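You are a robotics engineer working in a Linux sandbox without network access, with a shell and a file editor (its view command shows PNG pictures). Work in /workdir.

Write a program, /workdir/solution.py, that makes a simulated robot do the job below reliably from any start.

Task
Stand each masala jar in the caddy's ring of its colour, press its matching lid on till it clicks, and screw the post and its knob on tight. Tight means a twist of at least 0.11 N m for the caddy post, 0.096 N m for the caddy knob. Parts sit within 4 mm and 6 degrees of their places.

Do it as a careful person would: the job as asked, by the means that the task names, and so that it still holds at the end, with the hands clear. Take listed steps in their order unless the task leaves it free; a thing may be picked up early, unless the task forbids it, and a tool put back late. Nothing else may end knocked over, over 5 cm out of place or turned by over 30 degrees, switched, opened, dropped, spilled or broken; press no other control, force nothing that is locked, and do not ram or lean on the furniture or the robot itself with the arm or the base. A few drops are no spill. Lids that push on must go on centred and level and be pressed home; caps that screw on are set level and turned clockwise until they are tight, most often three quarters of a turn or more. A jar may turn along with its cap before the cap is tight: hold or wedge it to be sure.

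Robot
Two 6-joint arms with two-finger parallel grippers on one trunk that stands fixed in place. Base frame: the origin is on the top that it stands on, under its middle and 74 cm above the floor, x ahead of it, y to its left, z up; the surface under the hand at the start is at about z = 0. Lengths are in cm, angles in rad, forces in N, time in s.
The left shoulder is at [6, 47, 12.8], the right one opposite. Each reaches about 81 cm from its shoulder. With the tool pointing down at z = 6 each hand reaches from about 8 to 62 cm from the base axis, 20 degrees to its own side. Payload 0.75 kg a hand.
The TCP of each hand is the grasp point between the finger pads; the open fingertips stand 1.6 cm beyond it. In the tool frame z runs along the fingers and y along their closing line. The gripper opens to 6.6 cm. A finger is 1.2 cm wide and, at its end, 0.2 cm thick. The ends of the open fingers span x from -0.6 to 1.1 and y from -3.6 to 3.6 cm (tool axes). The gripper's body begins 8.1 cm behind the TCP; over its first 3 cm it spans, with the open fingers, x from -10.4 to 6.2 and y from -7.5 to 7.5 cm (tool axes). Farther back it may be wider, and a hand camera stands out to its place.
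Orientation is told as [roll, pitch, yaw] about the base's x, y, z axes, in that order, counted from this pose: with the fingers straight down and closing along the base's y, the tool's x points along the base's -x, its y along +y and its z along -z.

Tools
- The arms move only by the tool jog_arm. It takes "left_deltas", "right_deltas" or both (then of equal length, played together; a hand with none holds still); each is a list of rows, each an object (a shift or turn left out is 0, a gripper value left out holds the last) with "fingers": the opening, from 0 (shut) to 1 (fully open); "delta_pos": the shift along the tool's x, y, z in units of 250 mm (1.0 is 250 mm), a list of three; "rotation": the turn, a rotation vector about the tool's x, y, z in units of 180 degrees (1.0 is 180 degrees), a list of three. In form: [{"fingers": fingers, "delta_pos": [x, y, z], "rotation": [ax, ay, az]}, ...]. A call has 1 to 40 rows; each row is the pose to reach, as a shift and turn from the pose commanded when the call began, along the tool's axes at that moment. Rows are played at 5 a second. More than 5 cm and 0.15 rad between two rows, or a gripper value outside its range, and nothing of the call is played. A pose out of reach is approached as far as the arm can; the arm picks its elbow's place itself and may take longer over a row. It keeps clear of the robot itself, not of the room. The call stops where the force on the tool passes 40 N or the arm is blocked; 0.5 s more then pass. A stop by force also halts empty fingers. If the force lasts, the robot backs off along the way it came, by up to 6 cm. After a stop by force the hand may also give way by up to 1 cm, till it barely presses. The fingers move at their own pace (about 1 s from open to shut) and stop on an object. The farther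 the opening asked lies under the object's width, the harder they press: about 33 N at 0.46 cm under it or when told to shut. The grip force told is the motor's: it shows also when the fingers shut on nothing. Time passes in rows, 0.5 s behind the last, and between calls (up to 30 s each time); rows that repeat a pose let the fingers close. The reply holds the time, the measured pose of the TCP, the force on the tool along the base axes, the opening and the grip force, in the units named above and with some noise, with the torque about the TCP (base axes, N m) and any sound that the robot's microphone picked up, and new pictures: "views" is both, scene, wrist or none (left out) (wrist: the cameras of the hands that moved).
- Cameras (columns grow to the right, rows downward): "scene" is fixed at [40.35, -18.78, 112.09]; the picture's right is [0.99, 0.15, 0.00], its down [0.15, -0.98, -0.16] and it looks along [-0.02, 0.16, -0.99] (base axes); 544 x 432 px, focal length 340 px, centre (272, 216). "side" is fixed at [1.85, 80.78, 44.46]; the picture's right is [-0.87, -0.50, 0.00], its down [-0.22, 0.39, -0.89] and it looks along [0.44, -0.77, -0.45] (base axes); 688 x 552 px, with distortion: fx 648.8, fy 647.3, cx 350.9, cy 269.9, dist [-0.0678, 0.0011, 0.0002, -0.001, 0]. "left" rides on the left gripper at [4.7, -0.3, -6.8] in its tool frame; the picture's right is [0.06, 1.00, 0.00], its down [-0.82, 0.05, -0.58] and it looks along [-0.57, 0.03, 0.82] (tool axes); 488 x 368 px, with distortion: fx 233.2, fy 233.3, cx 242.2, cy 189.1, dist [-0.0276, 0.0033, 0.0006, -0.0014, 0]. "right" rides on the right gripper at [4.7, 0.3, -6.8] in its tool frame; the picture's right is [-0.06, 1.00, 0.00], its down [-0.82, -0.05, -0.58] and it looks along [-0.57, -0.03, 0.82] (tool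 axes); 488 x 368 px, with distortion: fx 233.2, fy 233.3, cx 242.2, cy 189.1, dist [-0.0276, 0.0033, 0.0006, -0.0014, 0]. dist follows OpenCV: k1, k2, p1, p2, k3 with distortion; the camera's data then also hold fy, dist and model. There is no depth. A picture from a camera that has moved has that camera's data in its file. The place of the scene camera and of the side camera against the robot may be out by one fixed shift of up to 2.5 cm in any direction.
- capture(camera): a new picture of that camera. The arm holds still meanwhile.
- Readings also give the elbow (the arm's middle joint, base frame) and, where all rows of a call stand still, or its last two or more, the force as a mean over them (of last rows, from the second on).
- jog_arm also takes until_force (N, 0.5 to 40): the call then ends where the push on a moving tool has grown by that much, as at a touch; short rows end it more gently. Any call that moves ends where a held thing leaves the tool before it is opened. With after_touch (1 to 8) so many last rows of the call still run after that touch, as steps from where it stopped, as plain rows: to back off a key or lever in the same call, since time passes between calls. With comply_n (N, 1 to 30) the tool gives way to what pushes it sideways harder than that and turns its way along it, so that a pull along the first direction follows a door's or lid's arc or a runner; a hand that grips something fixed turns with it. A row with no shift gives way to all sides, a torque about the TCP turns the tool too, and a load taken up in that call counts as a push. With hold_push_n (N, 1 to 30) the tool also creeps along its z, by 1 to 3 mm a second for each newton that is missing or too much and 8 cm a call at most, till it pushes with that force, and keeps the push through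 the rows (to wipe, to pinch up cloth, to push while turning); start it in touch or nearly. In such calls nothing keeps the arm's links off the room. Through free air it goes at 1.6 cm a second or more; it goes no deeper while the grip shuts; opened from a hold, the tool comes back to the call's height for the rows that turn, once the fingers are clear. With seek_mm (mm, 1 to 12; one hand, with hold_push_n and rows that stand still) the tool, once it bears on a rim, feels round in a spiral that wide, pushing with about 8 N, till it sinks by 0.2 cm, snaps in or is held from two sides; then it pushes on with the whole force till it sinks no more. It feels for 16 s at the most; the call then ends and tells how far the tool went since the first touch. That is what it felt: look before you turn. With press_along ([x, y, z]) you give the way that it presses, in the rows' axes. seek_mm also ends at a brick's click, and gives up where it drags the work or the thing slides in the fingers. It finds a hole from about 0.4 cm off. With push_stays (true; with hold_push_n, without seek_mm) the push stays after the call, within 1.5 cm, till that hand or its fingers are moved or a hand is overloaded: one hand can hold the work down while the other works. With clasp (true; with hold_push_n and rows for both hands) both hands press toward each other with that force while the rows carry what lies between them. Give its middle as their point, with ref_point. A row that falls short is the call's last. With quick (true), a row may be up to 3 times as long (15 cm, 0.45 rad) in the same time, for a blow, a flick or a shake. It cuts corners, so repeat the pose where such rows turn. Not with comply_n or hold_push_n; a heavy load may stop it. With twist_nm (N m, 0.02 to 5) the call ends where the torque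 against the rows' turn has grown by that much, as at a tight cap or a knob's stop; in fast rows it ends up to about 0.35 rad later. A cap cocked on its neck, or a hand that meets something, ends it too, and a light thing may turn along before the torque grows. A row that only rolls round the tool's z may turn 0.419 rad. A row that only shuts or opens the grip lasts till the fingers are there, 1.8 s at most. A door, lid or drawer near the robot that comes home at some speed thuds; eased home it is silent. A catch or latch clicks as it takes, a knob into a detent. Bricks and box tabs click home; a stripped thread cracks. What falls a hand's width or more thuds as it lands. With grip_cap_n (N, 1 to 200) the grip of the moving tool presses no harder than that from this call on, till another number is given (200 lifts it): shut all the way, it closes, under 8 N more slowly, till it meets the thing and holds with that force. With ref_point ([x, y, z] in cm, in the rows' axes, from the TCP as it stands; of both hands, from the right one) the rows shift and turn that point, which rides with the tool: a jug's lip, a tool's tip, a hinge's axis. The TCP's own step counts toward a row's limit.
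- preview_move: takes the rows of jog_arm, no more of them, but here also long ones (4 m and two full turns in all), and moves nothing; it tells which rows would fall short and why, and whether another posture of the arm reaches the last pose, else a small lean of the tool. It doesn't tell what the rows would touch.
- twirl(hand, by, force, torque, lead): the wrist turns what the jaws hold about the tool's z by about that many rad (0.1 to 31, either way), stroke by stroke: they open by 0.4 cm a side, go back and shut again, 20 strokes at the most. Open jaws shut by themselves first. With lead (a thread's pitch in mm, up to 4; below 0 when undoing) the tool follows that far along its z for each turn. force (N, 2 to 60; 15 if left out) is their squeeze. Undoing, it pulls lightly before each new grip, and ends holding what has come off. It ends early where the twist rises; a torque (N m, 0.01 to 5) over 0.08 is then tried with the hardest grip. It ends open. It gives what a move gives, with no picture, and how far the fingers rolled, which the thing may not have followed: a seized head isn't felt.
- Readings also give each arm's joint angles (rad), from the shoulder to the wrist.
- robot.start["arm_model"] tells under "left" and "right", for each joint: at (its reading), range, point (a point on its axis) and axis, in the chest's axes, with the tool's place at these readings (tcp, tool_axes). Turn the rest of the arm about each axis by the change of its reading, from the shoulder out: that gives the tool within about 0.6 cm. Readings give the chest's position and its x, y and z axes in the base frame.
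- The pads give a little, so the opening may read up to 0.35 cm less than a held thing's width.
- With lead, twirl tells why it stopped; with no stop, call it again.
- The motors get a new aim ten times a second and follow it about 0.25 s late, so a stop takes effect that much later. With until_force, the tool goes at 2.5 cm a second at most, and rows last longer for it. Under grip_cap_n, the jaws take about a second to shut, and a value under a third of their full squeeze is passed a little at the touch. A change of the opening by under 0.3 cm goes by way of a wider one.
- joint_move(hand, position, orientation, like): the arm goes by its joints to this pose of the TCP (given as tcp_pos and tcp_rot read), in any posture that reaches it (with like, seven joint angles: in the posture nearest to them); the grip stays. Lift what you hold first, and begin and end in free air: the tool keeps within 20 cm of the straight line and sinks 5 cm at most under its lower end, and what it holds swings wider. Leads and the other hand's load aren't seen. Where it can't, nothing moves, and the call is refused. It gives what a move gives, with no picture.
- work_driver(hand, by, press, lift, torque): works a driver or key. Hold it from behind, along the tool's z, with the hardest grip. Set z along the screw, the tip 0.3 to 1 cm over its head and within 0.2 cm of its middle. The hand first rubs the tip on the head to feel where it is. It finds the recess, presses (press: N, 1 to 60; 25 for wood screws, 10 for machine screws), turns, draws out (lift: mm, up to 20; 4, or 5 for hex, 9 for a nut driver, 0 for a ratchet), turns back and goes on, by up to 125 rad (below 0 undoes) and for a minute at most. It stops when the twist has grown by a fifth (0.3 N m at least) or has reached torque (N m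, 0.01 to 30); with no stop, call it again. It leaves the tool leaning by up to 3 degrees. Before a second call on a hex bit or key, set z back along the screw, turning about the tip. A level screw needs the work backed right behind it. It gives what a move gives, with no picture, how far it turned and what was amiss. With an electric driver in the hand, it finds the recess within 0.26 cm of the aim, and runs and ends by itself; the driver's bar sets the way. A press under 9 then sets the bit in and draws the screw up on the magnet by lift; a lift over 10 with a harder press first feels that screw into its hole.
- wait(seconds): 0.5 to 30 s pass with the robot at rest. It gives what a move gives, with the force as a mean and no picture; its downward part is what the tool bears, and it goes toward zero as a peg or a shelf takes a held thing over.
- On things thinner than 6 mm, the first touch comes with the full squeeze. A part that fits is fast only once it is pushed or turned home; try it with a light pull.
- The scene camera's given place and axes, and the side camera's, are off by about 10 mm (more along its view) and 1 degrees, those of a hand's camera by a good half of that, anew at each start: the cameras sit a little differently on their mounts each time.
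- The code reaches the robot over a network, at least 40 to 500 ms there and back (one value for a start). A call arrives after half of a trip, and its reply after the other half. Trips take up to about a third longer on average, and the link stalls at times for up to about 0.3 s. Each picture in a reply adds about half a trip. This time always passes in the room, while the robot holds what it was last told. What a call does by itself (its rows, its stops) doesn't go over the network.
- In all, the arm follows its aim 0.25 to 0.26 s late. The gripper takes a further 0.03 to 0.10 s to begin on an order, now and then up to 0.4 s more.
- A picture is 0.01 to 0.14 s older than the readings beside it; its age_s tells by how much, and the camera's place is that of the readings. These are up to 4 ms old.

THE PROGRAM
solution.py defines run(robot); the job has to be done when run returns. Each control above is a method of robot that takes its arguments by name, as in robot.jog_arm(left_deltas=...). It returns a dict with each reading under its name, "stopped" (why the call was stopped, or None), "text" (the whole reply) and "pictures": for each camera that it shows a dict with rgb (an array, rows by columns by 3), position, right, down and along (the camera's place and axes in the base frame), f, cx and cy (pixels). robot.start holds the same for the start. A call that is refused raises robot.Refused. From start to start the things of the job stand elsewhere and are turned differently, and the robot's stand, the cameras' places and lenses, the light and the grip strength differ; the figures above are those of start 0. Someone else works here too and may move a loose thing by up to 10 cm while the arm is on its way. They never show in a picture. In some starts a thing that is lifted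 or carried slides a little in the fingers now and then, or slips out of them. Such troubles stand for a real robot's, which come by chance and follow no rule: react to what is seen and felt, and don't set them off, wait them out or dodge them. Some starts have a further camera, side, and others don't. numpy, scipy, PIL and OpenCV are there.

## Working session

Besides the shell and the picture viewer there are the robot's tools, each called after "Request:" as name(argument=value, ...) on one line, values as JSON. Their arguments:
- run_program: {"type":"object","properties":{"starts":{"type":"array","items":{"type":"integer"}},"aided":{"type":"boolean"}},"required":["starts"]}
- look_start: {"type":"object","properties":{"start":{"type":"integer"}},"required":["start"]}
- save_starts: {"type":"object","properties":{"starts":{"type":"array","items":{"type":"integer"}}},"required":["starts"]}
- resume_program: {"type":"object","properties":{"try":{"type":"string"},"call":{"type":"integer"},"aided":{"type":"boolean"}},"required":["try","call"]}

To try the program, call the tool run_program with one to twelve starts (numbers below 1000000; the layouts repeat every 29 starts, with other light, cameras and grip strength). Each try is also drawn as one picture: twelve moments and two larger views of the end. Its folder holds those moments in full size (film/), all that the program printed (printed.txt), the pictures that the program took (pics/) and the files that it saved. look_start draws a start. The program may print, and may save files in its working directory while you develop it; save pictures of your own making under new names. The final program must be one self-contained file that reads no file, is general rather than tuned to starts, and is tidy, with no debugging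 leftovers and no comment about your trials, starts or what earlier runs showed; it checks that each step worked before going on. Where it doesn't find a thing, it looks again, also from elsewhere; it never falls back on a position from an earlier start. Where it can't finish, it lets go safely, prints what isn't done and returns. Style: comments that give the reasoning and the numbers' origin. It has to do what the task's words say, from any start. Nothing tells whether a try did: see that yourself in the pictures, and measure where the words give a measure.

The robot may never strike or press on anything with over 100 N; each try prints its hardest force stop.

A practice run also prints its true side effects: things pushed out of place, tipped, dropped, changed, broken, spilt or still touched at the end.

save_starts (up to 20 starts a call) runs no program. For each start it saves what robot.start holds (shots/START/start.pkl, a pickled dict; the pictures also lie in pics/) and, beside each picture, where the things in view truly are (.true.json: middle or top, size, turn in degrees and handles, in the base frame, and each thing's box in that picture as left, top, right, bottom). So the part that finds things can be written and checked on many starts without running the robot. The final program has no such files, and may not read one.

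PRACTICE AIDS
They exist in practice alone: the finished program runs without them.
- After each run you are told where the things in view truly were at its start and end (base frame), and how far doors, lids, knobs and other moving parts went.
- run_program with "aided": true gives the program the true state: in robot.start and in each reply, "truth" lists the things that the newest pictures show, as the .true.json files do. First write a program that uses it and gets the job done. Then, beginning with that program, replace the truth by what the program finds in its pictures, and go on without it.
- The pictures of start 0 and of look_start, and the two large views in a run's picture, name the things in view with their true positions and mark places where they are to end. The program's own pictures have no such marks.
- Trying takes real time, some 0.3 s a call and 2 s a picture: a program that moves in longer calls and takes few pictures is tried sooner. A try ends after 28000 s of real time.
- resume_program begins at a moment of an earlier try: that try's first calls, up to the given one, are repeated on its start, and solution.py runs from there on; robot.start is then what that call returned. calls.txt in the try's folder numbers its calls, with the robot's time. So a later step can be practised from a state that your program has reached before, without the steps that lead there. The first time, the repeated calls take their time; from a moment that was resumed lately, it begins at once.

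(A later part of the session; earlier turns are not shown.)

```bash
cd /workdir; cat src/e_find.py src/f_bench.py
```

```text
# ---------------------------------------------------------------- finding the parts

def edge_field(view):
    """Each pixel's edge direction as a doubled angle: near length 1 on a clear edge, 0 if plain."""
    smooth = cv2.GaussianBlur(view.lab, (0, 0), 0.7)
    gx, gy = (cv2.Sobel(smooth, cv2.CV_32F, *order) / 8 for order in ((1, 0), (0, 1)))
    xx, yy, xy = (cv2.GaussianBlur((a * b).sum(2), (0, 0), 0.8) for a, b in ((gx, gx), (gy, gy), (gx, gy)))
    grain = 1.2   # Lab units per pixel; the wood's grain and the sensor's noise stay below it
    return np.dstack([(xx - yy) / (xx + yy + grain ** 2), 2 * xy / (xx + yy + grain ** 2), view.clear])


def outline_match(view, field, shape, places):
    """For a part standing at each place: its outline's summed match with the edges, and the
    visible share, both as fractions of the whole outline."""
    match, share = np.zeros((2, len(places)), np.float32)
    away = view.eye - places
    band = np.round(np.hypot(away[:, 0], away[:, 1]) / 2)   # one outline serves 2 cm of distance
    shown = sample(view.clear, view.project(places + shape.height / 2 * UP)) > 0.5
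    shown &= (np.linalg.norm(away, axis=1) < 58) & (-away @ view.axes[:, 2] > 4)
    for ring in np.unique(band[shown]):
        chosen = shown & (band == ring)
        points, tangents = shape.outline(np.array([2 * ring + 0.1, 0, away[0, 2]]), 0.55)
        tangents /= np.linalg.norm(tangents, axis=1, keepdims=True)
        facing = turn(np.arctan2(away[chosen, 1], away[chosen, 0])[:, None] * UP)
        to_camera = (np.swapaxes(facing, 1, 2) @ view.axes).astype(np.float32)
        local = np.float32(points) @ to_camera - np.float32(away[chosen] @ view.axes)[:, None]
        along = np.float32(tangents) @ to_camera
        dx, dy = (along[..., i] * local[..., 2] - along[..., 2] * local[..., i] for i in (0, 1))
        cos, sin, clear = np.moveaxis(sample(field, view.pixels(local)), -1, 0)
        agreement = (cos * (dy * dy - dx * dx) - sin * 2 * dx * dy) / (dx * dx + dy * dy + 1e-9)
        match[chosen], share[chosen] = (agreement * clear).mean(1), clear.mean(1)
    return match, share


def scan(views, shapes, low, high):
    """Parts that stand on the table between two corners: (score, shape, place), best first.

    All views vote on one grid.  Where two finds overlap, the better one stays.
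    """
    pitch = min(view.eye[2] for view in views) / 90   # about 2.5 px
    grid = np.moveaxis(np.mgrid[low[0]:high[0]:pitch, low[1]:high[1]:pitch, 0.2:1], 0, -1)[:, :, 0]
    fields, finds = [edge_field(view) for view in views], []
    for shape in shapes:
        votes, weight = 0, 0.25   # a place seen only in part, or once, counts for less
        for view, field in zip(views, fields):
            match, share = (m.reshape(grid.shape[:2]) for m in outline_match(view, field, shape, grid.reshape(-1, 3)))
            votes, weight = votes + cv2.dilate(match, np.ones((3, 3))), weight + share
        score = cv2.GaussianBlur(votes / weight, (0, 0), 0.8)
        peaks = (score >= cv2.dilate(score, np.ones((9, 9)))) & (score > 0.2)
        finds += [(value, shape, place) for value, place in zip(score[peaks], grid[peaks])]
    kept = []
    for value, shape, place in sorted(finds, key=lambda find: -find[0]):
        if all(apart(place, other) > 0.9 * (shape.radius + rival.radius) for _, rival, other in kept):
            kept.append((value, shape, place))
    return kept


def fit_close(view, shape, place):
    """A standing part in a view from between the fingers, where a guess that is 4 mm off already
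    lies beyond the search windows."""
    best = max((fit_outline([view], shape.sharp_outline, place + shift, LEVEL, [0.2, 0.2, 0.2, 0, 0, 0], WIDE)
                for shift in np.mgrid[-1:2, -1:2, -1:2].reshape(3, -1).T * 0.35), key=lambda fit: fit.support)
    return fit_outline([view], shape.outline, best.place, LEVEL, [0.1, 0.1, 0.1, 0, 0, 0], (3, 2, 2))


def colour_misses(views, white, shape, place, axes=LEVEL):
    """How far a part's colour is from each of the eight, on a wheel of hue with white in its middle."""
    inside = np.vstack([circles(z * UP[None], 0.7 * np.interp(z, shape.z, shape.r), 12)[0]
                        for z in np.linspace(0.1, 0.9, 7) * shape.height])
    rgb = seen_colour(views, place + inside @ axes.T) / white
    hue, saturation, _ = cv2.cvtColor(np.float32(rgb / rgb.max())[None, None], cv2.COLOR_RGB2HSV)[0, 0]
    wheel = [0 if own is None else (0.8 if colour == "pink" else 1) * np.exp(2j * np.radians(own))
             for colour, own in HUES.items()]
    return np.abs(min(saturation / 0.47, 1) * np.exp(1j * np.radians(hue)) - np.array(wheel))


# ---------------------------------------------------------------- the bench, and room to move

TRAY_RIM = 1.8   # the height of the two trays that flank the caddy


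class Part:
    """One of the 18 parts: where its foot was last seen, and its seat in the caddy's frame."""

    def __init__(self, shape, colour=None):
        self.shape, self.colour = shape, colour
        self.name = f"{colour} {shape.name}" if colour else shape.name
        self.place, self.axes = None, LEVEL
        self.seat = None    # measured once it is mounted
        self.fast = False   # clicked on or caught by its thread: it must not be lifted any more
        self.troubles = 0


def hand_points(opening):
    """Corners of the fingers and of the gripper's body in the tool frame, each with a radius."""
    points = []
    for mirror in (-1, 1):
        # A finger widens and thickens from its tip up: x from, x to, thickness, z.
        for x0, x1, thickness, z in [(-0.3, 0.8, 0.14, 1.62), (-0.6, 1.1, 0.75, 0.3), (-1.1, 1.35, 1.35, -1),
                                     (-2, 2, 2.4, -3.3), (-2.7, 2.7, 3, -5.5)]:
            points += [(x, mirror * (opening / 2 + thickness), z, 0) for x in (x0, x1)]
        # The rail, the camera on the +x side and the block on the -x side.
        points += [(x, mirror * y, z, 0.7) for x, y, z in [
            (3, 7.5, -8.1), (-3, 7.5, -8.1), (0, 7.5, -11), (3, 4, -8.1), (-3, 4, -8.1), (3, 1, -8.1),
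            (6.2, 1.2, -6.2), (-7, 2.5, -10), (-10.4, 2.5, -9.5), (-12, 2.5, -14)]]
    return np.array(points + [(0, 0, -HAND, 5)])


class Bench:
    """What stands round the arms."""

    def __init__(self, middle):
        self.middle = middle   # the caddy starts in the table's middle, with the card behind it
        self.caddy = middle
        self.parts = ([Part(shape, colour) for shape in (JAR, LID) for colour in COLOURS]
                      + [Part(POST), Part(KNOB)])

    def part(self, shape, colour=None):
        return next(part for part in self.parts if part.shape is shape and part.colour == colour)

    def base(self, part):
        """The part that this one is mounted on; None for those that stand on the caddy itself."""
        below = {LID: JAR, KNOB: POST}.get(part.shape)
        return below and self.part(below, part.colour)

    def furniture_room(self, points):
        """Distance to the walls at the table's right and back edges, and to the instruction card,
        which leans back by 35 degrees."""
        x, y, z = np.moveaxis(points - self.middle, -1, 0)
        card = np.maximum.reduce([np.abs(y) - 22, 0.82 * (13 - x) + 0.57 * z, z - 25])
        return np.minimum.reduce([62.5 + y, 34 - x, card])

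    def is_table(self, place):
        """Whether a loose part could stand there."""
        return (self.furniture_room(place) > 0 and place[1] < self.middle[1] + 63 and apart(place, self.caddy) > PLATE.radius + 1
                and apart(place, UP) > 6 and all(apart(place, s) > 11 for s in SHOULDER.values()))

    def room(self, points, radii, skip, doubt=0.0):
        """Least distance of balls (along the last axis) from everything but the part `skip`.

        Round things count as upright cylinders, loose ones `doubt` wider than they are.  With
        any doubt, the rim of a tray may be anywhere.
        """
        posts = [(0, 0, 2.5, 200), (0, 0, 5.5, 6), (*self.caddy[:2], PLATE.radius + doubt, RING_TOP)]
        posts += [(*s[:2], r, top) for s in SHOULDER.values() for r, top in [(10.5, 2.5), (6, 18)]]
        posts += [(*part.place[:2], r + doubt, part.place[2] + z) for part in self.parts
                  if part is not skip and part.place is not None for r, z in part.shape.tiers]
        posts = np.array(posts + [(0, 0, 200, TRAY_RIM)] * (doubt > 0))
        gaps = np.maximum(apart(points[..., None, :], posts) - posts[:, 2], points[..., 2:] - posts[:, 3])
        return (np.minimum(gaps.min(-1), self.furniture_room(points)) - radii).min(-1)

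    def elbow_room(self, arm, poses):
        """For each pose, the room round the elbow, whose housing stands out 7.3 cm.  It swings
        back toward the wall when the hand comes near its shoulder."""
        joints = [inverse(arm.side, *pose) for pose in poses]
        return self.furniture_room(np.array(
            [arm.shoulder + about_z(q[0]) @ about_y(q[1] + CRANK)[:, 2] * UPPER_ARM for q in joints])) - 7.3

    def arm_room(self, arm, poses, opening, skip, doubt=0.0, load=np.zeros((0, 4))):
        """For each pose, the room round the hand, what it carries and the elbow."""
        balls = np.vstack([hand_points(opening), load])
        points = np.array([tcp + balls[:, :3] @ axes.T for tcp, axes in poses])
        return np.minimum(self.room(points, balls[:, 3], skip, doubt), self.elbow_room(arm, poses))

    def free_spot(self, part):
        """Where both arms reach and a part can wait: the bare strip in front of the caddy."""
        spots = np.mgrid[11:26, -22:23, 0:1].reshape(3, -1).T
        spots = spots[(spots[:, 0] < 18) | (np.abs(spots[:, 1]) <= 10)] + self.middle * [0, 1, 0]   # clear of the trays
        room = self.room(spots[:, None] + UP, part.shape.radius, part)
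        farther = np.max([apart(spots, shoulder) for shoulder in SHOULDER.values()], 0)
        return spots[np.argmax(np.minimum(room, 4) + 0.15 * np.minimum(room, 9) - 0.15 * farther)]


# ---------------------------------------------------------------- how to hold a part

LEANS = np.array([-0.45, -0.3, -0.15, 0, 0.06, 0.12, 0.18, 0.25, 0.35, 0.45, 0.55])


def pinch_point(shape):
    """The tool frame's point that goes to a part's axis: the middle of the pads' tips, or the
    wrist's own axis for a part that is to be screwed."""
    return np.array([0.0 if shape in (POST, KNOB) else 0.25, 0, 1.2])


def grip_pose(shape, place, axes):
    return place + shape.pinch * UP - axes @ pinch_point(shape), axes


def look_pose(shape, place, axes):
    """From where a part is measured before it is gripped: just above it, and 6 cm back."""
    return grip_pose(shape, place + (shape.height - shape.pinch + 1.4) * UP - 6 * axes[:, 2], axes)


def gape(shape):
    """The opening with which the fingers go round a part."""
    return min(shape.width + 1.8, OPEN)


def grips(bench, arm, part, place, rise):
    """For each of LEANS, the cost of the best yaw to hold the part at a place, and that yaw.

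    The tool leans about the closing line only, so that both pads meet the part at one height.
    The hand must be able to rise straight up from there by `rise`.
    """
    yaws = bearing(place - arm.shoulder) + np.radians(np.arange(-140, 141, 10))
    costs = np.full((len(LEANS), len(yaws)), np.inf)
    for i, lean in enumerate(LEANS):
        for j, yaw in enumerate(yaws):
            tcp, axes = grip_pose(part.shape, place, tool_axes(yaw, lean))
            poses = [(tcp, axes), (tcp + rise * UP, axes)]
            stretch, q = arm.stretch(*poses[1]), np.array([inverse(arm.side, *pose) for pose in poses])
            if stretch < 0 and ((q > JOINT_LOW + 0.12) & (q < JOINT_HIGH - 0.12)).all():
                room = min(bench.arm_room(arm, poses, gape(part.shape), part).min(),
                           bench.arm_room(arm, [look_pose(part.shape, place, axes)], OPEN, part)[0])
                costs[i, j] = (4 * lean ** 2 + 0.12 * q[0, 5] ** 2 + 0.15 * max(stretch + 2, 0) ** 2
                               + 2 * max(1.5 - room, 0) ** 2 + 20 * max(0.4 - room, 0))
    return costs.min(1), yaws[costs.argmin(1)]
```

```bash
cd /workdir; sed -n 1,330p src/g_job.py
```

```text
# ---------------------------------------------------------------- looking for things

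# Poses from which an arm's camera covers its half of the table: bearing from the shoulder (toward
# the middle), distance, height, turn and lean of the tool.  The elbow stays clear of the walls.
OVERVIEW = [(1.2, 38, 30, -1.2, -0.4), (0.2, 43, 30, -1.6, -0.4), (0.3, 29, 30, -2, -0.4), (0.2, 47, 26, 0, 0),
            (0, 38, 30, 1.2, -0.4), (-0.2, 28, 30, 2, -0.4), (0.8, 33, 30, 1.6, -0.4)]

RISES = (0, 2, 4, 6, 9, 13)   # what a way may begin or end with, to get over things

# For each shape: the height of its seat above what it is mounted on (caddy, jar, caddy, post),
# how far above the seat it first touches, the height of its foot when carried over the caddy,
# and the shape that takes it.
SEATS = {JAR: (1.2, 1.6, 9.8, RING), LID: (5.9, 0.5, 12.2, JAR),
         POST: (1.79, 1.3, 14.3, HUB), KNOB: (10.5, 1.05, 16.0, POST)}
THREADS = {POST: 0.33, KNOB: 0.57}   # how far they sink while they are turned, at 1 mm a turn


class Job:
    def __init__(self, robot):
        self.robot, self.bench = robot, None
        self.arms = [Arm(robot, side) for side in SHOULDER]

    def get_ready(self):
        """Find the caddy, calibrate each arm on it and find the parts."""
        _, place, axes = max((search_caddy(View(self.robot.start["pictures"][camera]), np.array([36, 0, 0]), 21)
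                              for camera in ("left", "right", "scene")), key=lambda found: found[0])
        self.arms[1].swing(*self.parking(self.arms[1]))
        for count, arm in enumerate(self.arms * 3):
            place, axes = self.calibrate(arm, place, axes)
            arm.swing(*self.parking(arm))
            arm.parked = True
            if count > 0 and self.align():
                break
        else:
            raise Trouble("the two arms do not agree on where the caddy is")
        self.bench, finds = Bench(self.arms[0].caddy[0]), []
        for arm in self.arms:
            self.use(arm)
            finds += self.overview(arm)
        self.allot(finds, self.bench.parts)

    def align(self):
        """An arm alone cannot tell the offset of its first joint.  The caddy lies where the two
        arms' distances meet; they must then agree on its turn, or it was moved meanwhile."""
        left, right = (apart(arm.caddy[0], arm.shoulder) for arm in self.arms)
        x, y, _ = SHOULDER["left"]
        across = (right ** 2 - left ** 2) / (4 * y)
        place = np.array([x + np.sqrt(max(left ** 2 - (y - across) ** 2, 0)), across, 0])
        offsets = [bearing(place - arm.shoulder) - bearing(arm.caddy[0] - arm.shoulder) for arm in self.arms]
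        turns = [about_z(offset) @ arm.caddy[1] for offset, arm in zip(offsets, self.arms)]
        if np.abs(offsets).max() > 0.1 or abs(bearing(turns[0].T @ turns[1][:, 0])) > 0.03:
            return False
        for arm, offset, axes in zip(self.arms, offsets, turns):
            arm.offsets[0] += offset
            arm.caddy = place + arm.caddy[0] * UP, axes
        return True

    @staticmethod
    def calibrate(arm, place, axes):
        """Calibrate an arm; if that fails, look for the caddy anew, from elsewhere each time."""
        for twist in (0.4, -0.4, None):
            try:
                arm.calibrate(place, axes)
                return arm.caddy
            except Trouble as trouble:
                if twist is None:
                    raise
                print(f"Looking for the caddy again: {trouble}.")
            arm.offsets, arm.mount = np.zeros(6), arm.given_mount
            yaw = bearing([36, 0, 0] - arm.shoulder)
            view = arm.swing(arm.shoulder * [1, 1, 0] + 42 * heading(yaw) + 28 * UP, tool_axes(yaw + twist, 0.2), look=True)
            _, place, axes = search_caddy(view, np.array([36, 0, 0]), 24)

    def overview(self, arm, nudge=0.0):
        """What stands on this arm's half of the table: score, shape, place and colour misses."""
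        inward, views = -np.sign(arm.shoulder[1]), []
        for direction, distance, height, twist, lean in OVERVIEW:
            yaw = inward * (direction + 0.2 * nudge)
            pose = arm.within_reach(arm.shoulder * [1, 1, 0] + (distance + 5 * nudge) * heading(yaw) + height * UP,
                                    tool_axes(yaw + inward * twist, lean))
            views.append(arm.swing(*pose, look=True) if views else self.travel(arm, *pose, fingers=OPEN, look=True))
        for view, (shape, place, axes) in itertools.product(views, self.mounted(arm)):
            view.mask(shape.hull(place, axes))
        sides = sorted([8 * inward, self.bench.middle[1] - 63 * inward])
        return [(score, shape, place, colour_misses(views, arm.white, shape, place))
                for score, shape, place in scan(views, list(SEATS), (3, sides[0]), (70, sides[1]))
                if score > 0.45 and self.bench.is_table(place)]

    def allot(self, finds, parts):
        """Share out the finds among the parts by shape and colour, each find once."""
        finds = [find for find in finds
                 if not any(other[0] > find[0] and apart(other[2], find[2]) < 3 for other in finds)]
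        costs = np.zeros((len(parts), len(finds) + len(parts)))   # a part may also stay unfound
        for i, part in enumerate(parts):
            for j, (score, shape, place, misses) in enumerate(finds):
                miss = misses[COLOURS.index(part.colour)] if part.colour else 0
                fits = shape is part.shape and (not part.colour or miss < misses.min() + 0.25)
                stayed = part.place is not None and apart(part.place, place) < 2
                costs[i, j] = 0.5 * miss - score - 0.2 * stayed if fits else 1
        for i, j in zip(*linear_sum_assignment(costs)):
            if j < len(finds):
                parts[i].place, parts[i].axes = finds[j][2], LEVEL

    def search(self, part):
        """Look over the whole table for a part, if need be a second time from other poses."""
        last = self.bench.middle if part.place is None else part.place
        part.place, part.fast = None, False
        for nudge in (0, 1):
            for arm in sorted(self.arms, key=lambda arm: apart(arm.shoulder, last)):
                self.use(arm)
                self.allot(self.overview(arm, nudge), [p for p in self.bench.parts if p.seat is None and (
                    p.place is None or p.place[1] * arm.shoulder[1] > 0)])
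                if part.place is not None:
                    return
        raise Trouble(f"the {part.name} is not to be seen on the table")

    def spot(self, arm, part, view):
        """Measure a part in a close view: at its seat if it was left there, or else wherever it
        stands within 13 cm of its last place."""
        if part.place[2] > 0.9:
            guesses = [self.goal_of(arm, part) + 0.2 * UP] * self.measure_caddy(arm, view)
        else:
            others = [p.place for p in self.bench.parts if p is not part and p.place is not None]
            guesses = [place for score, _, place in scan([view], [part.shape], part.place - 13, part.place + 13)[:6]
                       if score > 0.35 and all(apart(place, other) > 2.5 for other in others)]
        for place in guesses:
            fit = fit_outline([view], part.shape.outline, place, LEVEL, [0.5, 0.5, 0.3, 0, 0, 0], (6, 5, 4, 3, 2, 2))
            misses = colour_misses([view], arm.white, part.shape, fit.place)
            if fit.support > 0.5 and (not part.colour or misses[COLOURS.index(part.colour)] < misses.min() + 0.2):
                part.place, part.axes = fit.place, LEVEL
                return True
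        return False

    def mounted(self, arm, caddy=None):
        """Shape, place and axes of the caddy's pieces and all that stands in it, as this arm measures them."""
        place, axes = caddy or arm.caddy
        pieces = [(PLATE, np.zeros(3)), (HUB, PLATE.height * UP)] + [(RING, ring + PLATE.height * UP) for ring in RINGS]
        pieces += [(part.shape, part.seat) for part in self.bench.parts if part.seat is not None]
        return [(shape, place + axes @ seat, axes) for shape, seat in pieces]

    @staticmethod
    def hiding(things):
        """A test of which points some things hide from an eye."""
        def hidden(eye, points):
            covered = np.zeros(len(points), bool)
            for shape, place, axes in things:
                covered |= shape.blocks(axes.T @ (eye - place), (points - place) @ axes, 0.1)
            return covered
        return hidden

    def fit_caddy(self, arm, view, place, axes, in_front):
        """Fit the caddy, with all that is mounted in it, to a view."""
        things, outline = self.mounted(arm, (place, axes)), []
        for own in things:
            points, tangents = own[0].outline(axes.T @ (view.eye - own[1]), 0.4)
            points = own[1] + points @ axes.T
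            shown = ~self.hiding([thing for thing in [*things[1:], *in_front] if thing is not own])(view.eye, points)
            outline.append(np.hstack([(points[shown] - place) @ axes, tangents[shown]]))
        outline = np.hsplit(np.vstack(outline), 2)
        return fit_outline([view], lambda eye: outline, place, axes, [0.4, 0.4, 0.2, 0, 0, 0.03], WIDE)

    def measure_caddy(self, arm, view, in_front=()):
        """Find the caddy in a view, where it was or within 12 cm of there; tells whether it shows."""
        tops = [RING_TOP if self.bench.part(JAR, colour).seat is None else SEATS[JAR][0] + JAR.height
                for colour in COLOURS]
        maps = colour_maps(view)
        if arm.load:
            in_front = [(arm.load.shape, view.tcp + view.tool @ arm.foot, view.tool @ arm.load_axes)]

        def guesses():
            yield arm.caddy
            _, place, axes = search_caddy(view, arm.caddy[0], 12, tops)
            for shift in [np.zeros(3), *(0.6 * heading(k * np.pi / 3) for k in range(6))]:
                yield place + shift, axes

        for guess in guesses():
            fit = self.fit_caddy(arm, view, *guess, in_front)
            # Its outline is the same every 45 degrees, so the colours have to agree as well.
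            colours = ring_score(view, maps, np.tile(fit.place, (8, 1)),
                                 turn(np.arange(8)[:, None] * np.pi / 4 * UP) @ fit.axes, tops)
            if fit.support > 0.48 and fit.count > 30 and colours.argmax() == 0:
                self.caddy_at(arm, fit.place, fit.axes)
                return True
        return False

    def caddy_at(self, arm, place, axes):
        """Note the caddy's pose.  The other arm keeps its own measure unless the caddy was moved."""
        for other in self.arms:
            if other is arm or apart(other.caddy[0], place) > 0.8 or abs(bearing(other.caddy[1].T @ axes[:, 0])) > 0.04:
                other.caddy = place, axes
        self.bench.caddy = place
        for part in self.bench.parts:
            if part.seat is not None:
                part.place = place + axes @ part.seat

    def look_over(self, arm, place, attempt):
        """A view of a place from well above it; each attempt looks from another side."""
        yaw = bearing(place - arm.shoulder) + (0, 0.9, -0.9)[attempt % 3]
        return self.travel(arm, *self.roomy(arm, place * [1, 1, 0] - 5 * heading(yaw) + 25 * UP, tool_axes(yaw)),
                           look=True)

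    def find_caddy(self, arm):
        if not any(self.measure_caddy(arm, self.look_over(arm, arm.caddy[0], attempt)) for attempt in range(3)):
            raise Trouble("the caddy is not to be seen")

    def measure_load(self, arm, view, first=False):
        """See how the part sits in the fingers now.  It may have slid or swung between the pads,
        but it stays midway between them and square to them."""
        shape = arm.load.shape
        if not arm.holds:
            raise Trouble(f"the {arm.load.name} is not in the fingers, which read {arm.opening} cm")
        own, hidden = arm.own_view(), self.hiding(self.mounted(arm)[1:])
        pinch = shape.pinch * UP   # the fit runs in the tool frame, about the pinched point

        def fit(outline, start, slid, swung, slack, windows=WIDE):
            def centred(eye):
                points, tangents = outline(eye + pinch)
                return points - pinch, tangents

            return fit_outline([own], centred, start.place - slid * view.tool[2], about_y(swung) @ start.axes,
                               [slack[0], 0.02, slack[1], slack[2] / 5, slack[2], 0], windows,
                               lambda eye, points: hidden(view.eye, view.tcp + points @ view.tool.T))

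        last = Fit(arm.foot + arm.load_axes @ pinch, arm.load_axes)
        slides = sorted(np.arange(-1, shape.height - shape.pinch + 0.3, 0.5), key=abs)
        if shape in THREADS:
            # The knob's round outline shows no swing; the post's foot does, but not over the hub's rim.
            best = max((fit(shape.sharp_outline, last, slid, 0, (0.07 if first else 0.02, 0.3, 0)) for slid in slides),
                       key=lambda found: found.support)
            if first and shape is POST:
                best = max((fit(shape.outline, best, 0, swung, (0.1, 0.1, 0.05), WIDE[3:]) for swung in (0, -0.1, 0.1)),
                           key=lambda found: found.support)
        else:
            best = fit(shape.outline, last, 0, 0, (0.01, 0.01, 0.003), (2, 2))
            needed = best.support + (0 if first else 0.1)   # a pose that was measured is not given up lightly
            for swung, slid in itertools.product((0, -0.15, 0.15), slides):
                if best.support < 0.75 or first and swung == slid == 0:
                    moved = fit(shape.outline, last, slid, swung, (0.3, 0.3, 0.1))
                    if moved.support > max(needed, best.support):
                        best = moved
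        if best.support < 0.4:
            raise Trouble(f"the {arm.load.name} does not show in the fingers as it should")
        arm.foot, arm.load_axes = best.place - best.axes @ pinch, best.axes
        return shape, view.tcp + view.tool @ arm.foot, view.tool @ arm.load_axes

    # ------------------------------------------------------------ moving

    @staticmethod
    def parking(arm):
        return arm.shoulder * [1, 1, 0] + [30, 0, 23], tool_axes(0)

    def use(self, arm):
        """Get the other arm out of this one's way (both, for None)."""
        for other in self.arms:
            if other is not arm and not other.parked:
                self.travel(other, *self.parking(other))
            other.parked = other is not arm

    def park(self):
        self.use(None)

    def roomy(self, arm, tcp, axes):
        """The pose nearest to this one that is within reach and has 2 cm of room."""
        poses = [arm.within_reach(tcp + shift, axes)
                 for shift in np.mgrid[-9:10:3, -9:10:3, 0:7:3].reshape(3, -1).T]
        room = self.bench.arm_room(arm, poses, OPEN, None)
        return poses[np.argmax(np.minimum(room, 2) - [0.05 * np.linalg.norm(pose[0] - tcp) for pose in poses])]

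    def travel(self, arm, tcp, axes, **options):
        """Go up, across and down, by the least detour that leaves 2 cm of room."""
        ends = [arm.to_true(*arm.aim), (tcp, axes)]

        def raised(end, by):
            return arm.within_reach(end[0] + by * UP, end[1]) if by else end

        best = (np.inf,)
        for detour in sorted(itertools.product(RISES, RISES, (0, 6, 12)), key=sum):
            if best[0] <= 0.03 * sum(detour):
                break
            first, last = map(raised, ends, detour)
            route = [first, *arm.arc(first, last, detour[2])]
            # 2.5 cm of doubt cover the gaps between rows and the places known only roughly.
            room = self.bench.arm_room(arm, route, OPEN, arm.load, 2.5, arm.load_points()).min()
            best = min(best, (max(2 - room, 0) + 0.03 * sum(detour), detour, route), key=lambda choice: choice[0])
        _, detour, route = best
        up, down = ([raised(end, by / 2)] if by > 5 else [] for end, by in zip(ends, detour))
        # The arm follows late and cuts corners, so it stays a row longer in each.
        return arm.move(*up, route[0], *route, route[-1], *down, (tcp, axes), **options)

    @staticmethod
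    def upright(arm, axes):
        """The tool axes nearest to these in which the held part stands upright."""
        return turn(np.cross(axes @ arm.load_axes[:, 2], UP)) @ axes

    # ------------------------------------------------------------ picking up and putting down

    def seat_of(self, part):
        """Where the part's foot belongs, in the caddy's frame."""
        base = self.bench.base(part)
        below = base.seat if base else RINGS[COLOURS.index(part.colour)] if part.colour else np.zeros(3)
        return below + SEATS[part.shape][0] * UP

    def goal_of(self, arm, part):
        return arm.caddy[0] + arm.caddy[1] @ self.seat_of(part)

    def seat_grips(self, arm, part):
        goal = self.goal_of(arm, part)
        if part.shape not in THREADS:
            return grips(self.bench, arm, part, goal, SEATS[part.shape][2] - 1.5 - goal[2])
        costs, yaws = grips(self.bench, arm, part, goal, 3)   # the spare reach is needed for rolling
        return costs + 40 * np.abs(LEANS), yaws   # a leaning wrist is bad at screwing

    def plan(self, part):
        """The arm, lean and two yaws for the part's next trip, and the waiting spot if it has to
        change hands or grip on the way.  A part keeps its lean from one end of a trip to the other."""
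        if part.fast:   # it only has to be gripped again where it is
            _, arm, k, yaws = min(((costs.min(), arm, costs.argmin(), yaws) for arm in self.arms
                                   for costs, yaws in [self.seat_grips(arm, part)]), key=lambda plan: plan[0])
            return arm, LEANS[k], yaws[k], yaws[k], None
        spot = self.bench.free_spot(part)
        picks, seats, waits = ([find(arm) for arm in self.arms] for find in (
            lambda arm: grips(self.bench, arm, part, part.place, 6), lambda arm: self.seat_grips(arm, part),
            lambda arm: grips(self.bench, arm, part, spot, 6)))
        second_trip = 2 + min((wait[0] + seat[0]).min() for wait, seat in zip(waits, seats))
        plans = []
        for arm, pick, seat, wait in zip(self.arms, picks, seats, waits):
            for end, extra, place in [(seat, 0, None), (wait, second_trip, spot)]:
                costs = pick[0] + end[0] + extra
```

```bash
cd /workdir; sed -n 330,660p src/g_job.py
```

```text
                costs = pick[0] + end[0] + extra
                k = costs.argmin()
                plans.append((costs[k], arm, LEANS[k], pick[1][k], end[1][k], place))
        best = min(plans, key=lambda plan: plan[0])
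        if best[0] > 30:
            raise Trouble(f"no hand can get at the {part.name} and its seat")
        return best[1:]

    def pick(self, arm, part, axes):
        """Grip a part.  Returns False if it stands elsewhere than planned for."""
        shape, planned = part.shape, part.place
        over = shape.height - shape.pinch + 1.4   # lifts the fingertips 1 cm above the part
        tcp, _ = look_pose(shape, part.place, axes)
        view = self.travel(arm, *arm.within_reach(tcp, axes), fingers=OPEN, look=True)
        if not self.spot(arm, part, view):
            view = self.travel(arm, *self.roomy(arm, tcp + 10 * UP - 4 * axes[:, 2], axes), look=True)
            if not self.spot(arm, part, view):
                self.search(part)
            return False
        if apart(part.place, planned) > 3:
            return False
        point = pinch_point(shape)
        arm.move(arm.within_reach(*grip_pose(shape, part.place + (over + 1.5) * UP, axes)), fingers=gape(shape))
        view = arm.steer(point, part.place + (shape.pinch + over) * UP, axes, look=True)
        fit = fit_outline([view], shape.outline, part.place, LEVEL, [0.2, 0.2, 0.1, 0, 0, 0], (8, 6, 4, 3, 2, 2))
        if fit.support < 0.4:
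            return False
        part.place = fit.place
        goal = part.place + shape.pinch * UP
        arm.centre(point, goal, axes, 0.3)
        arm.steer(point, goal + 0.6 * UP, axes)
        arm.steer(point, goal, axes)
        if arm.at(point)[2] > goal[2] + 0.2:
            arm.steer(point, goal, axes)
        arm.centre(point, goal, axes, 0.15, 2)
        self.grip(arm, part)
        return True

    @staticmethod
    def grip(arm, part, within=0.4, grip_cap_n=200):
        arm.move(fingers=0, grip_cap_n=grip_cap_n)
        if abs(arm.opening - part.shape.width) > within:
            raise Trouble(f"the fingers shut to {arm.opening} cm, which is not the {part.name}'s width")
        tcp, axes = arm.pose
        arm.clicked = False
        arm.load, arm.foot, arm.load_axes = part, axes.T @ (part.place - tcp) * [1, 0, 1], axes.T

    def let_go(self, arm):
        """Open, draw the fingers clear of the part and look at it."""
        part, shape = arm.load, arm.load.shape
        part.place, part.axes = arm.at(arm.foot), LEVEL
        threaded = shape in THREADS   # their height shows best from between the fingers
        close = arm.move(fingers=gape(shape), look=threaded)
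        arm.load = None
        tcp, axes = arm.pose[0], arm.to_true(*arm.aim)[1]
        clear = tcp + (shape.height - shape.pinch + 2.5) * UP
        return arm.move(arm.within_reach(clear, axes), arm.within_reach(clear - 4 * axes[:, 2], axes),
                        look=not threaded) or close

    def put_down(self, arm, spot, axes):
        """Stand the held part on the table."""
        part = arm.load
        view = self.travel(arm, spot + 3 * UP - axes @ arm.foot, axes, look=True)
        try:
            self.measure_load(arm, view, first=True)
        except Trouble:   # a part that shows badly is set down as it was gripped
            if not arm.holds:
                raise
        axes = self.upright(arm, axes)
        for gap in (1.0, 0.2, -0.15):
            arm.steer(arm.foot, arm.at(arm.foot) * [1, 1, 0] + gap * UP, axes)
        self.spot(arm, part, self.let_go(arm))

    # ------------------------------------------------------------ mounting

    def base_of(self, arm, part):
        """The mounted thing that takes the part, and all the others that may hide it."""
        shape, things = SEATS[part.shape][3], self.mounted(arm)[1:]
        base = min((thing for thing in things if thing[0] is shape), key=lambda t: apart(t[1], self.goal_of(arm, part)))
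        return base, [thing for thing in things if thing is not base]

    def vantage(self, arm, axes):
        """Where to stop with the load so that the camera sees most of what takes it, and from close by."""
        (shape, place, _), others = self.base_of(arm, arm.load)
        over = place * [1, 1, 0] + SEATS[arm.load.shape][2] * UP - axes @ arm.foot
        poses = [arm.within_reach(over + shift, axes) for shift in np.mgrid[-8:9:2, -8:9:2, 0:1].reshape(3, -1).T]
        rooms = self.bench.arm_room(arm, poses, arm.opening, arm.load, 0, arm.load_points())
        own, scores = arm.own_view(), []
        for (tcp, _), room in zip(poses, rooms):
            eye = tcp + axes @ arm.mount[0]
            points = shape.outline(eye - place, 0.5)[0]
            points = place + points[points[:, 2] > 0.7 * min(shape.height, 9) - 1.5]   # its upper part counts
            load = arm.load.shape, tcp + axes @ arm.foot, axes @ arm.load_axes
            shown = (sample(own.clear, own.project((points - tcp) @ axes)) > 0.5) & ~self.hiding([load, *others])(eye, points)
            scores.append(shown.mean() - 0.02 * apart(tcp, over) - 0.02 * apart(eye, place) - max(1.5 - room, 0))
        for _ in range(arm.load.troubles):   # a new attempt looks from elsewhere
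            taken = poses[np.argmax(scores)][0]
            scores = [score - 0.3 * (apart(tcp, taken) < 5) for score, (tcp, _) in zip(scores, poses)]
        return poses[np.argmax(scores)]

    def bring_over(self, arm, axes):
        """Carry the held part to just above its seat; returns the seat's place and the tool's axes."""
        part = arm.load
        _, entry, carried, _ = SEATS[part.shape]
        planned = self.goal_of(arm, part)
        view = self.travel(arm, *self.vantage(arm, axes), look=True)
        load = self.measure_load(arm, view, first=True)
        if not self.measure_caddy(arm, view):
            self.find_caddy(arm)
            raise Trouble("the caddy did not show where it was")
        if apart(self.goal_of(arm, part), planned) > 2.5:
            raise Trouble("the caddy has been moved")
        # Jars have 2 mm of play in their rings, so what takes the part is measured by itself.
        (shape, place, _), others = self.base_of(arm, part)
        fit = fit_outline([view], shape.outline, place, LEVEL, [0.2, 0.2, 0.03, 0, 0, 0],
                          (8, 6, 4, 3, 2, 2), self.hiding([*others, load]))
        goal = self.goal_of(arm, part) + (fit.place - place) * [1, 1, 0] * (fit.support > 0.45)
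        axes = self.upright(arm, axes)
        arm.move(*(arm.within_reach(goal * [1, 1, 0] + height * UP - axes @ arm.foot, axes)
                   for height in np.linspace(carried, goal[2] + entry + 2, 4)[[0, 0, 1, 2, 3]]))
        for _ in range(3):   # once more if the part has slid on the way down
            foot = arm.foot
            self.measure_load(arm, arm.steer(foot, goal + (entry + 1.1) * UP, axes, look=True))
            axes = self.upright(arm, axes)
            if np.linalg.norm(arm.foot - foot) < 0.3:
                break
        arm.steer(arm.foot, goal + (entry + 0.4) * UP, axes)
        arm.centre(arm.foot, goal, axes, 0.06 if part.shape in THREADS else 0.1)
        return goal, axes

    def stand_jar(self, arm, goal, axes):
        for gap in (0.8, 0.05, 0.05):
            if arm.at(arm.foot)[2] > goal[2] + gap + 0.25:
                arm.steer(arm.foot, goal + gap * UP, axes)
        if arm.at(arm.foot)[2] > goal[2] + 0.6:
            raise Trouble(f"the {arm.load.name} rests on its ring's rim")

    def press_lid(self, arm, goal, axes):
        """Press in steps of about 4 N till the click is heard."""
        arm.steer(arm.foot, goal + 0.15 * UP, axes)
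        for _ in range(6):
            if not arm.clicked:
                arm.steer(arm.foot, np.r_[goal[:2], arm.at(arm.foot)[2] - 0.5], axes)
        if not arm.clicked:
            raise Trouble(f"the {arm.load.name} did not click")
        arm.load.fast = True

    @staticmethod
    def bear_down(arm, over, axes, floor):
        """Lower the held part in steps of about 4 N till it bears 5 N, or has passed the floor.
        Without such a push the joints' friction lets the hand wander 8 mm up and down."""
        for _ in range(6):
            if arm.push < 5 and arm.at(arm.foot)[2] > floor:
                arm.steer(arm.foot, np.r_[over[:2], arm.at(arm.foot)[2] - 0.5], axes)

    def find_thread(self, arm, goal, axes):
        """Lower the part onto its stud.  The hole is found within 1 mm only; a part that rests on
        the stud's tip slides in when it is turned to and fro under a light push."""
        sunk = goal[2] + (SEATS[arm.load.shape][1] + THREADS[arm.load.shape]) / 2   # between tip and thread
        for k in range(14):
            over = goal + 0.05 * np.sqrt(k) * heading(2.4 * k)   # a sunflower spiral, 1.8 mm wide
            arm.centre(arm.foot, over, axes, 0.06, 1)
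            self.bear_down(arm, over, axes, sunk)
            if arm.at(arm.foot)[2] < sunk:
                self.bear_down(arm, arm.at(arm.foot), axes, goal[2] - 0.3)
                # It may just have slid in the fingers, and would fall over when they open.
                _, foot, _ = self.measure_load(arm, arm.move(look=True))
                if foot[2] < sunk and apart(foot, goal) < 0.4 and arm.push > 2:
                    arm.load.fast = True
                    return axes
                break
            axes = about_z(-arm.roll(arm.foot, axes, 0.5 if k % 2 else -0.5)) @ axes
        raise Trouble(f"the {arm.load.name} did not find its stud")

    @staticmethod
    def turn_room(arm, point, axes, sense):
        """How far the hand can roll about a point of its frame, clockwise (1) or back (-1)."""
        aim, aim_axes = arm.to_true(*arm.aim)
        pivot, sag, angle = aim + aim_axes @ point, aim_axes @ axes.T, 0.0
        while angle < 5:
            turned = sag @ about_z(-sense * (angle + 0.1)) @ axes
            pose = pivot - turned @ point, turned
            if arm.stretch(*pose) > 0.2 or sense * inverse(arm.side, *pose)[5] > 2.5:
                break
            angle += 0.1
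        return angle

    def regrip(self, arm, goal, axes):
        """Open, roll back, see where the part stands and grip it again.

        The grip doubles as a slipping clutch at some 0.2 N m: all of it on the thin post,
        17 N on the knob, which is twice as thick.
        """
        part, shape, point = arm.load, arm.load.shape, pinch_point(arm.load.shape)
        part.place = arm.at(arm.foot)
        part.place[2] = goal[2] + np.clip(part.place[2] - goal[2], 0.1, THREADS[shape] - 0.1)
        arm.move(fingers=gape(shape))
        arm.load = None
        axes = about_z(-arm.roll(point, axes, -self.turn_room(arm, point, axes, -1))) @ axes
        fit = fit_close(arm.steer(point, part.place + shape.pinch * UP, axes, look=True), shape, part.place)
        if fit.support < 0.45:
            raise Trouble(f"the {part.name} does not stand on its stud")
        part.place = fit.place
        self.caddy_at(arm, np.r_[fit.place[:2], arm.caddy[0][2]], arm.caddy[1])   # turning drags it a little
        arm.centre(point, part.place, axes, 0.08, 3)
        self.grip(arm, part, 0.2, 17 if shape is KNOB else 200)
        return axes

    def screw(self, arm, goal, axes, planned):
        """Turn the part home, stroke by stroke, then creep on till it is tight.

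        The first grip has the tilt that keeps the part upright; the later ones are as planned.
        """
        part, turned = arm.load, 0
        while turned < 2 * np.pi * THREADS[part.shape] / 0.1 + 25:
            room = self.turn_room(arm, arm.foot, axes, 1)
            angle = arm.roll(arm.foot, axes, room, room / (2 * np.pi) * 0.1, twist_nm=0.1)   # 1 mm of pitch
            home, turned = angle < room or arm.twist > 0.1, turned + max(angle, 2)
            axes = self.regrip(arm, goal, about_z(bearing(axes[:, 1]) - bearing(planned[:, 1]) - angle) @ planned)
            twists = [0]
            while home and len(twists) < 8 and twists[-1] < 0.19:
                axes = about_z(-arm.roll(arm.foot, axes, 0.1)) @ axes
                twists.append(arm.twist)
            if min(twists[-2:]) > 0.15 or twists[-1] >= 0.19:   # the task's 0.11 and the joint's friction
                return
        raise Trouble(f"the {part.name} turns without getting tight")

    def check_seat(self, arm, part, view):
        """Measure the part against the caddy, and count it as mounted if it sits as the task asks."""
        for attempt in range(3):
            self.measure_caddy(arm, view, [(part.shape, part.place, LEVEL)])
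            others = [thing for thing in self.mounted(arm) if thing[0] is RING or apart(thing[1], part.place) > 3]
            fit = fit_outline([view], part.shape.outline, part.place, LEVEL, [0.2, 0.2, 0.2, 0.05, 0.05, 0],
                              (8, 6, 5, 4, 3, 2, 2), self.hiding(others))
            seat = arm.caddy[1].T @ (fit.place - arm.caddy[0])
            miss = seat - self.seat_of(part)
            if fit.support > 0.4 and np.linalg.norm(miss) < 0.4 and tilt(fit.axes) < np.radians(5):
                part.seat = seat - miss[2] * UP   # its height is better known from what it rests on
                return
            if attempt < 2:
                yaw = bearing(part.place - arm.shoulder) + (0.6, -0.6)[attempt]
                pose = look_pose(part.shape, part.place + 2 * UP, tool_axes(yaw, 0.25))
                view = self.travel(arm, *self.roomy(arm, *pose), fingers=OPEN, look=True)
        raise Trouble(f"the {part.name} seems to sit {np.linalg.norm(miss):.1f} cm and "
                      f"{np.degrees(tilt(fit.axes)):.0f} degrees off")

    # ------------------------------------------------------------ the whole job

    def trip(self, part):
        """Take a part to its seat, or to where the next trip can take it from."""
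        if part.place is None:
            self.search(part)
        arm, lean, pick_yaw, end_yaw, spot = self.plan(part)
        self.use(arm)
        arm.lean, planned = lean, tool_axes(end_yaw, lean)
        if self.pick(arm, part, tool_axes(pick_yaw, lean)):
            if spot is None:
                self.mount(arm, part, planned)
            else:
                self.put_down(arm, spot, planned)
        arm.lean = None

    def mount(self, arm, part, planned):
        goal, axes = (part.place, planned) if part.fast else self.bring_over(arm, planned)
        if part.shape is JAR:
            self.stand_jar(arm, goal, axes)
        elif part.shape is LID:
            arm.clicked = part.fast
            self.press_lid(arm, goal, axes)
        else:
            self.screw(arm, self.goal_of(arm, part) if part.fast else goal,
                       axes if part.fast else self.find_thread(arm, goal, axes), planned)
        self.check_seat(arm, part, self.let_go(arm))

    def recover(self):
        """After a trip that broke off: get the hand up and empty, with its part set down safely."""
        for arm in self.arms:
            if arm.lean is None:
                continue
            arm.move()
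            part, (tcp, axes) = arm.load, arm.to_true(*arm.aim)
            if arm.holds and not part.fast:
                lift = np.clip(SEATS[part.shape][2] - arm.at(arm.foot)[2], 0, 3)   # off its ring, jar or stud
                arm.move(arm.within_reach(tcp + lift * UP, axes))
                spot = self.bench.free_spot(part)
                yaw = grips(self.bench, arm, part, spot, 6)[1][np.abs(LEANS - arm.lean).argmin()]
                self.put_down(arm, spot, tool_axes(yaw, arm.lean))
            else:
                if part and not part.fast:
                    part.place = None
                arm.load = None
                arm.move(fingers=min(arm.opening + 1.8, OPEN))
                arm.move(arm.within_reach(tcp + np.clip(22 - tcp[2], 0, 7) * UP, axes))
            arm.lean = None

    def assemble(self):
        for part in self.order():
            base = self.bench.base(part)
            for _ in range(10):
                if part.seat is not None or base and base.seat is None:
                    break
                try:
                    self.recover()
                    self.trip(part)
                except Trouble as trouble:
                    part.troubles += 1
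                    print(f"Trying again: {trouble}.")

    def order(self):
        """Jars, lids, post, knob.  The rings that are hardest to reach come first, while a
        leaning hand still has room."""
        place, axes = self.arms[0].caddy
        colours = sorted(COLOURS, key=lambda colour: -min(
            apart(place + axes @ RINGS[COLOURS.index(colour)], shoulder) for shoulder in SHOULDER.values()))
        return ([self.bench.part(shape, colour) for shape in (JAR, LID) for colour in colours]
                + [self.bench.part(POST), self.bench.part(KNOB)])


def run(robot):
    job = Job(robot)
    for step in (job.get_ready, job.assemble, job.recover, job.park):
        try:
            step()
        except Trouble as trouble:
            print(f"Giving up: {trouble}.")
            if step == job.get_ready:
                print("Not done: all of the job.")
                return
    left = [part.name for part in job.bench.parts if part.seat is None]
    print(f"Not done: {', '.join(left)}." if left else "Done: jars, lids, post and knob are in place.")
```

```bash
cd /workdir; cat dev/watch.py dev/harness.py; cat dev/e.sh dev/build.sh; cat solution.py; ls dev runs | head -150
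```

```text
"""Development wrappers: log calls, fits and steps, draw overlays, write checkpoints."""
from harness import *
import sol, traceback
from sol import *
from dv import draw
STATE={}
def log(*a): print(*a,file=STATE['f'],flush=True)
def truth_of(part,p):
    T=[t for t in STATE['rec'].truth or [] if t['name'].endswith(part.shape.name)]
    if not T: return ''
    t=min(T,key=lambda t:apart(np.array(t['centre']),p)); return 'true %s tilt %s'%(t['centre'],t['tilt'])
def install(rec):
    STATE['rec']=rec; STATE['f']=open('detail.txt','w')
    if STATE.get('done'): return
    STATE['done']=True
    fo=sol.fit_outline
    def fit(views,outline,place,axes,slack,*a,**k):
        f=fo(views,outline,place,axes,slack,*a,**k); who=sys._getframe(1).f_code.co_name
        if who not in('match_rings','match_fingers','fit','<genexpr>'):
            n=STATE['rec'].n; log('  [%d] fit %s: d %s turn %s sup %.2f n %d sd %s'%(n,who,f.place-place,np.degrees(turn_vector(f.axes@np.array(axes).T)),f.support,f.count,(10*f.spread[:3])))
            v=views[0]; P=f.place+outline(f.axes.T@(v.eye-f.place))[0]@f.axes.T
            key=(n,id(v.rgb)); im=STATE['im'] if STATE.get('key')==key else None
            im=draw(v,P,2,(0,255,255) if who!='fit_caddy' else (255,255,0),im); STATE['key'],STATE['im']=key,im
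            os.makedirs('ov',exist_ok=True); cv2.imwrite('ov/%03d.jpg'%n,im)
        return f
    sol.fit_outline=fit
    st=sol.Arm.steer
    def steer(self,point,goal,axes,**k):
        r=st(self,point,goal,axes,**k); m=self.at(point)-goal
        if m[2]<-50: m[2]+=99
        u=heading(bearing(goal-self.shoulder)); h=[l for l in self.reply['text'].split('\n') if 'heard' in l]
        log('  [%d] steer r %.2f t %.2f z %.2f ang %.3f F %s'%(STATE['rec'].n,m@u,m@np.cross(UP,u),m[2],np.linalg.norm(turn_vector(axes@self.pose[1].T)),self.reply[self.side+'_force']),*h)
        return r
    sol.Arm.steer=steer
    def wrapm(name):
        f=getattr(sol.Job,name)
        def g(self,*a,**k):
            rec=STATE['rec']; rec.tag=name
            log('[%d t=%s] %s'%(rec.n,max(x.reply['t'] for x in self.arms),name),*[getattr(x,'name',getattr(x,'side','')) for x in a])
            if name=='trip': pickle.dump(self,open('state_%d.pkl'%rec.n,'wb'))
            try: r=f(self,*a,**k)
            except Trouble as e:
                log('  TROUBLE in',name,e); raise
            if name=='plan': log('  plan',r[0].side,'lean %.2f yaws %.2f %.2f'%r[1:4],'from',a[0].place,'wait',r[4])
            if name=='pick' and r: log('  width',a[0].opening,'grip',a[0].reply[a[0].side+'_grip_force'])
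            if name=='find_thread': log('  on stud z %.2f'%(a[0].at(a[0].foot)[2]-a[1][2]))
            if name=='check_seat': log('  seat off',a[1].seat-self.seat_of(a[1]),'tilt %.1f'%np.degrees(tilt(a[1].axes)),truth_of(a[1],a[1].place))
            return r
        setattr(sol.Job,name,g)
    bo=sol.Job.bring_over
    def bring(self,arm,*a,**k):
        r=bo(self,arm,*a,**k); T=STATE['rec'].truth or []; sh=arm.load.shape
        c=[t for t in T if 'caddy' in t['name']]
        if sh is LID and c:
            g=np.array(c[0]['centre'])+(r[0]-arm.caddy[0]); lid=min([t for t in T if t['name'].endswith('lid')] or c,key=lambda t:apart(np.array(t['centre']),g)); jar=min([t for t in T if t['name'].endswith('jar')] or c,key=lambda t:apart(np.array(t['centre']),g))
            e=[x for x in STATE['seen'] if x[0]==arm.side][-1]
            log('  true lid-jar',np.array(lid['centre'])-jar['centre'],'thought',e[1]-r[0],'tilt',lid['tilt'])
        return r
    sol.Job.bring_over=bring
    ml=sol.Job.measure_load; STATE['seen']=[]
    def mload(self,arm,*a,**k):
        f0,a0=arm.foot,arm.load_axes
        r=ml(self,arm,*a,**k); STATE['seen'].append((arm.side,r[1])); n=STATE['rec'].n; v=a[0]
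        log('  [%d] load: d %s turn %s'%(n,arm.foot-f0,np.degrees(turn_vector(arm.load_axes@a0.T))),'foot',arm.foot,'at',r[1])
        im=draw(v,r[1]+r[0].outline(r[2].T@(v.eye-r[1]))[0]@r[2].T,2,(255,0,255)); STATE['key'],STATE['im']=(n,id(v.rgb)),im
        os.makedirs('ov',exist_ok=True); cv2.imwrite('ov/%03d.jpg'%n,im)
        return r
    sol.Job.measure_load=mload
    rg=sol.Job.regrip
    def regrip(self,arm,goal,axes):
        p=arm.load; log('  stroke end: tw %.3f z %.2f'%(arm.twist,arm.at(arm.foot)[2]-goal[2]),arm.reply['stopped']); r=rg(self,arm,goal,axes); log('  regrip z %.2f width %.2f'%(p.place[2]-goal[2],arm.opening)); return r
    sol.Job.regrip=regrip
    rl=sol.Arm.roll
    def roll(self,point,axes,angle,*a,**k):
        r=rl(self,point,axes,angle,*a,**k)
        if self.load: log('  [%d] roll %.2f of %.2f tw %.3f'%(STATE['rec'].n,r,angle,self.twist))
        return r
    sol.Arm.roll=roll
    for n in ('trip','plan','pick','put_down','bring_over','stand_jar','press_lid','find_thread','screw','check_seat','search','recover','find_caddy'):
        if hasattr(sol.Job,n): wrapm(n)
sol.Shape.__reduce__=lambda s:(shape_named,(s.name,))
def shape_named(n): return getattr(sol,n.upper())
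def resume(robot,run,n):
    rec,job=restore(robot,run,n); job.robot=rec
    for a in job.arms: a.robot=rec; a.clicked=False; a.picture=getattr(a,"picture",None)
    for a in job.arms: a.lean=getattr(a,'lean',None)
    for p in job.bench.parts: p.fast=getattr(p,'fast',False); p.troubles=getattr(p,'troubles',0)
    install(rec); return rec,job
import sys,os,pickle,time,copy
sys.path.insert(0,'/workdir/dev')
import numpy as np, sol
np.set_printoptions(precision=2,suppress=True,linewidth=200)
class Rec:
    """robot proxy: counts and logs the calls"""
    def __init__(s,robot,n=0):
        s._r=robot; s.start=robot.start; s.Refused=robot.Refused; s.n=n; s.tag=''; s.f=open('log.pkl','wb'); s.tx=open('replies.txt','w'); s.dump('start',{},robot.start); s.truth=robot.start.get('truth')
    def dump(s,name,kw,r):
        e=dict(r); e.update(call=name,kw=kw,tag=s.tag,n=s.n); pickle.dump(e,s.f); s.f.flush()
        k={a:(len(b) if a.endswith('deltas') else b) for a,b in kw.items()}
        h='left' if 'left_deltas' in kw or kw.get('hand')=='left' else 'right'
        extra=[l for l in r['text'].split('\n') if not l.startswith(('left_','right_','chest','t:','left joints','right joints'))] if name!='start' else []
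        s.tx.write('%d t=%s %s %s %s | %s %s F%s T%s w%s g%s | %s\n'%(s.n,r.get('t'),s.tag,name,k,r.get(h+'_tcp_pos'),r.get(h+'_tcp_rot'),r.get(h+'_force'),r.get(h+'_ft_torque'),r.get(h+'_width'),r.get(h+'_grip_force'),' / '.join(extra))); s.tx.flush()
    def __getattr__(s,name):
        if name.startswith('__'): raise AttributeError(name)
        f=getattr(s._r,name)
        def call(**kw):
            s.n+=1; r=f(**kw); s.dump(name,kw,r); s.truth=r.get('truth') or s.truth; return r
        return call
    def __reduce__(s): return (str,('robot',))
def checkpoint(rec,state,name=''):
    pickle.dump(state,open('state_%d.pkl'%rec.n,'wb')); print('checkpoint',rec.n,name,flush=True)
def restore(robot,run,n):
    return Rec(robot,n),pickle.load(open('/workdir/runs/%s/state_%d.pkl'%(run,n),'rb'))
def load(run):
    f=open('/workdir/runs/%s/log.pkl'%run,'rb'); out=[]
    while True:
        try: out.append(pickle.load(f))
        except Exception: return out
#!/bin/bash
cd /workdir; PYTHONPATH=dev:$PYTHONPATH python3 -c "from ed import *; import sys; exec(sys.stdin.read())" && bash dev/build.sh
#!/bin/bash
cat /workdir/src/[a-z]_*.py > /workdir/dev/sol.py
import sys; sys.path.insert(0,'/workdir/dev')
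from watch import *
def run(robot):
    rec=Rec(robot); install(rec); sol.run(rec)
dev:
__pycache__
build.sh
cal1.py
cal2.py
cal3.py
cal4.py
cover.py
cover2.py
dry.py
dv.py
e.sh
ed.py
exp.py
fing.py
fing2.py
harness.py
hist.py
lag.py
lag2.py
lay.py
lib0.py
mont.py
rect.py
show.sh
sol.py
t1.py
t10.py
t11.py
t12.py
t13.py
t14.py
t15.py
t16.py
t17.py
t18.py
t19.py
t2.py
t20.py
t21.py
t22.py
t23.py
t24.py
t3.py
t4.py
t5.py
t6.py
t7.py
t8.py
t9.py
up.py
vis0.py
watch.py

runs:
003_start0
004_start0
004_start1
005_start0
005_start1
006_start0
007_start0
008_start0
009_start0
010_start0
011_start0
012_start0
013_start0
014_start0
015_start1
015_start13
015_start19
015_start22
015_start5
015_start8
016_start13
016_start8
017_start8
018_start8
019_start8
020_start8
021_start8
022_start8
023_start8
024_start8
025_start8
026_start8
027_start3
027_start8
028_start5
028_start8
029_start8
030_start101
030_start102
031_start103
031_start104
031_start105
031_start106
```

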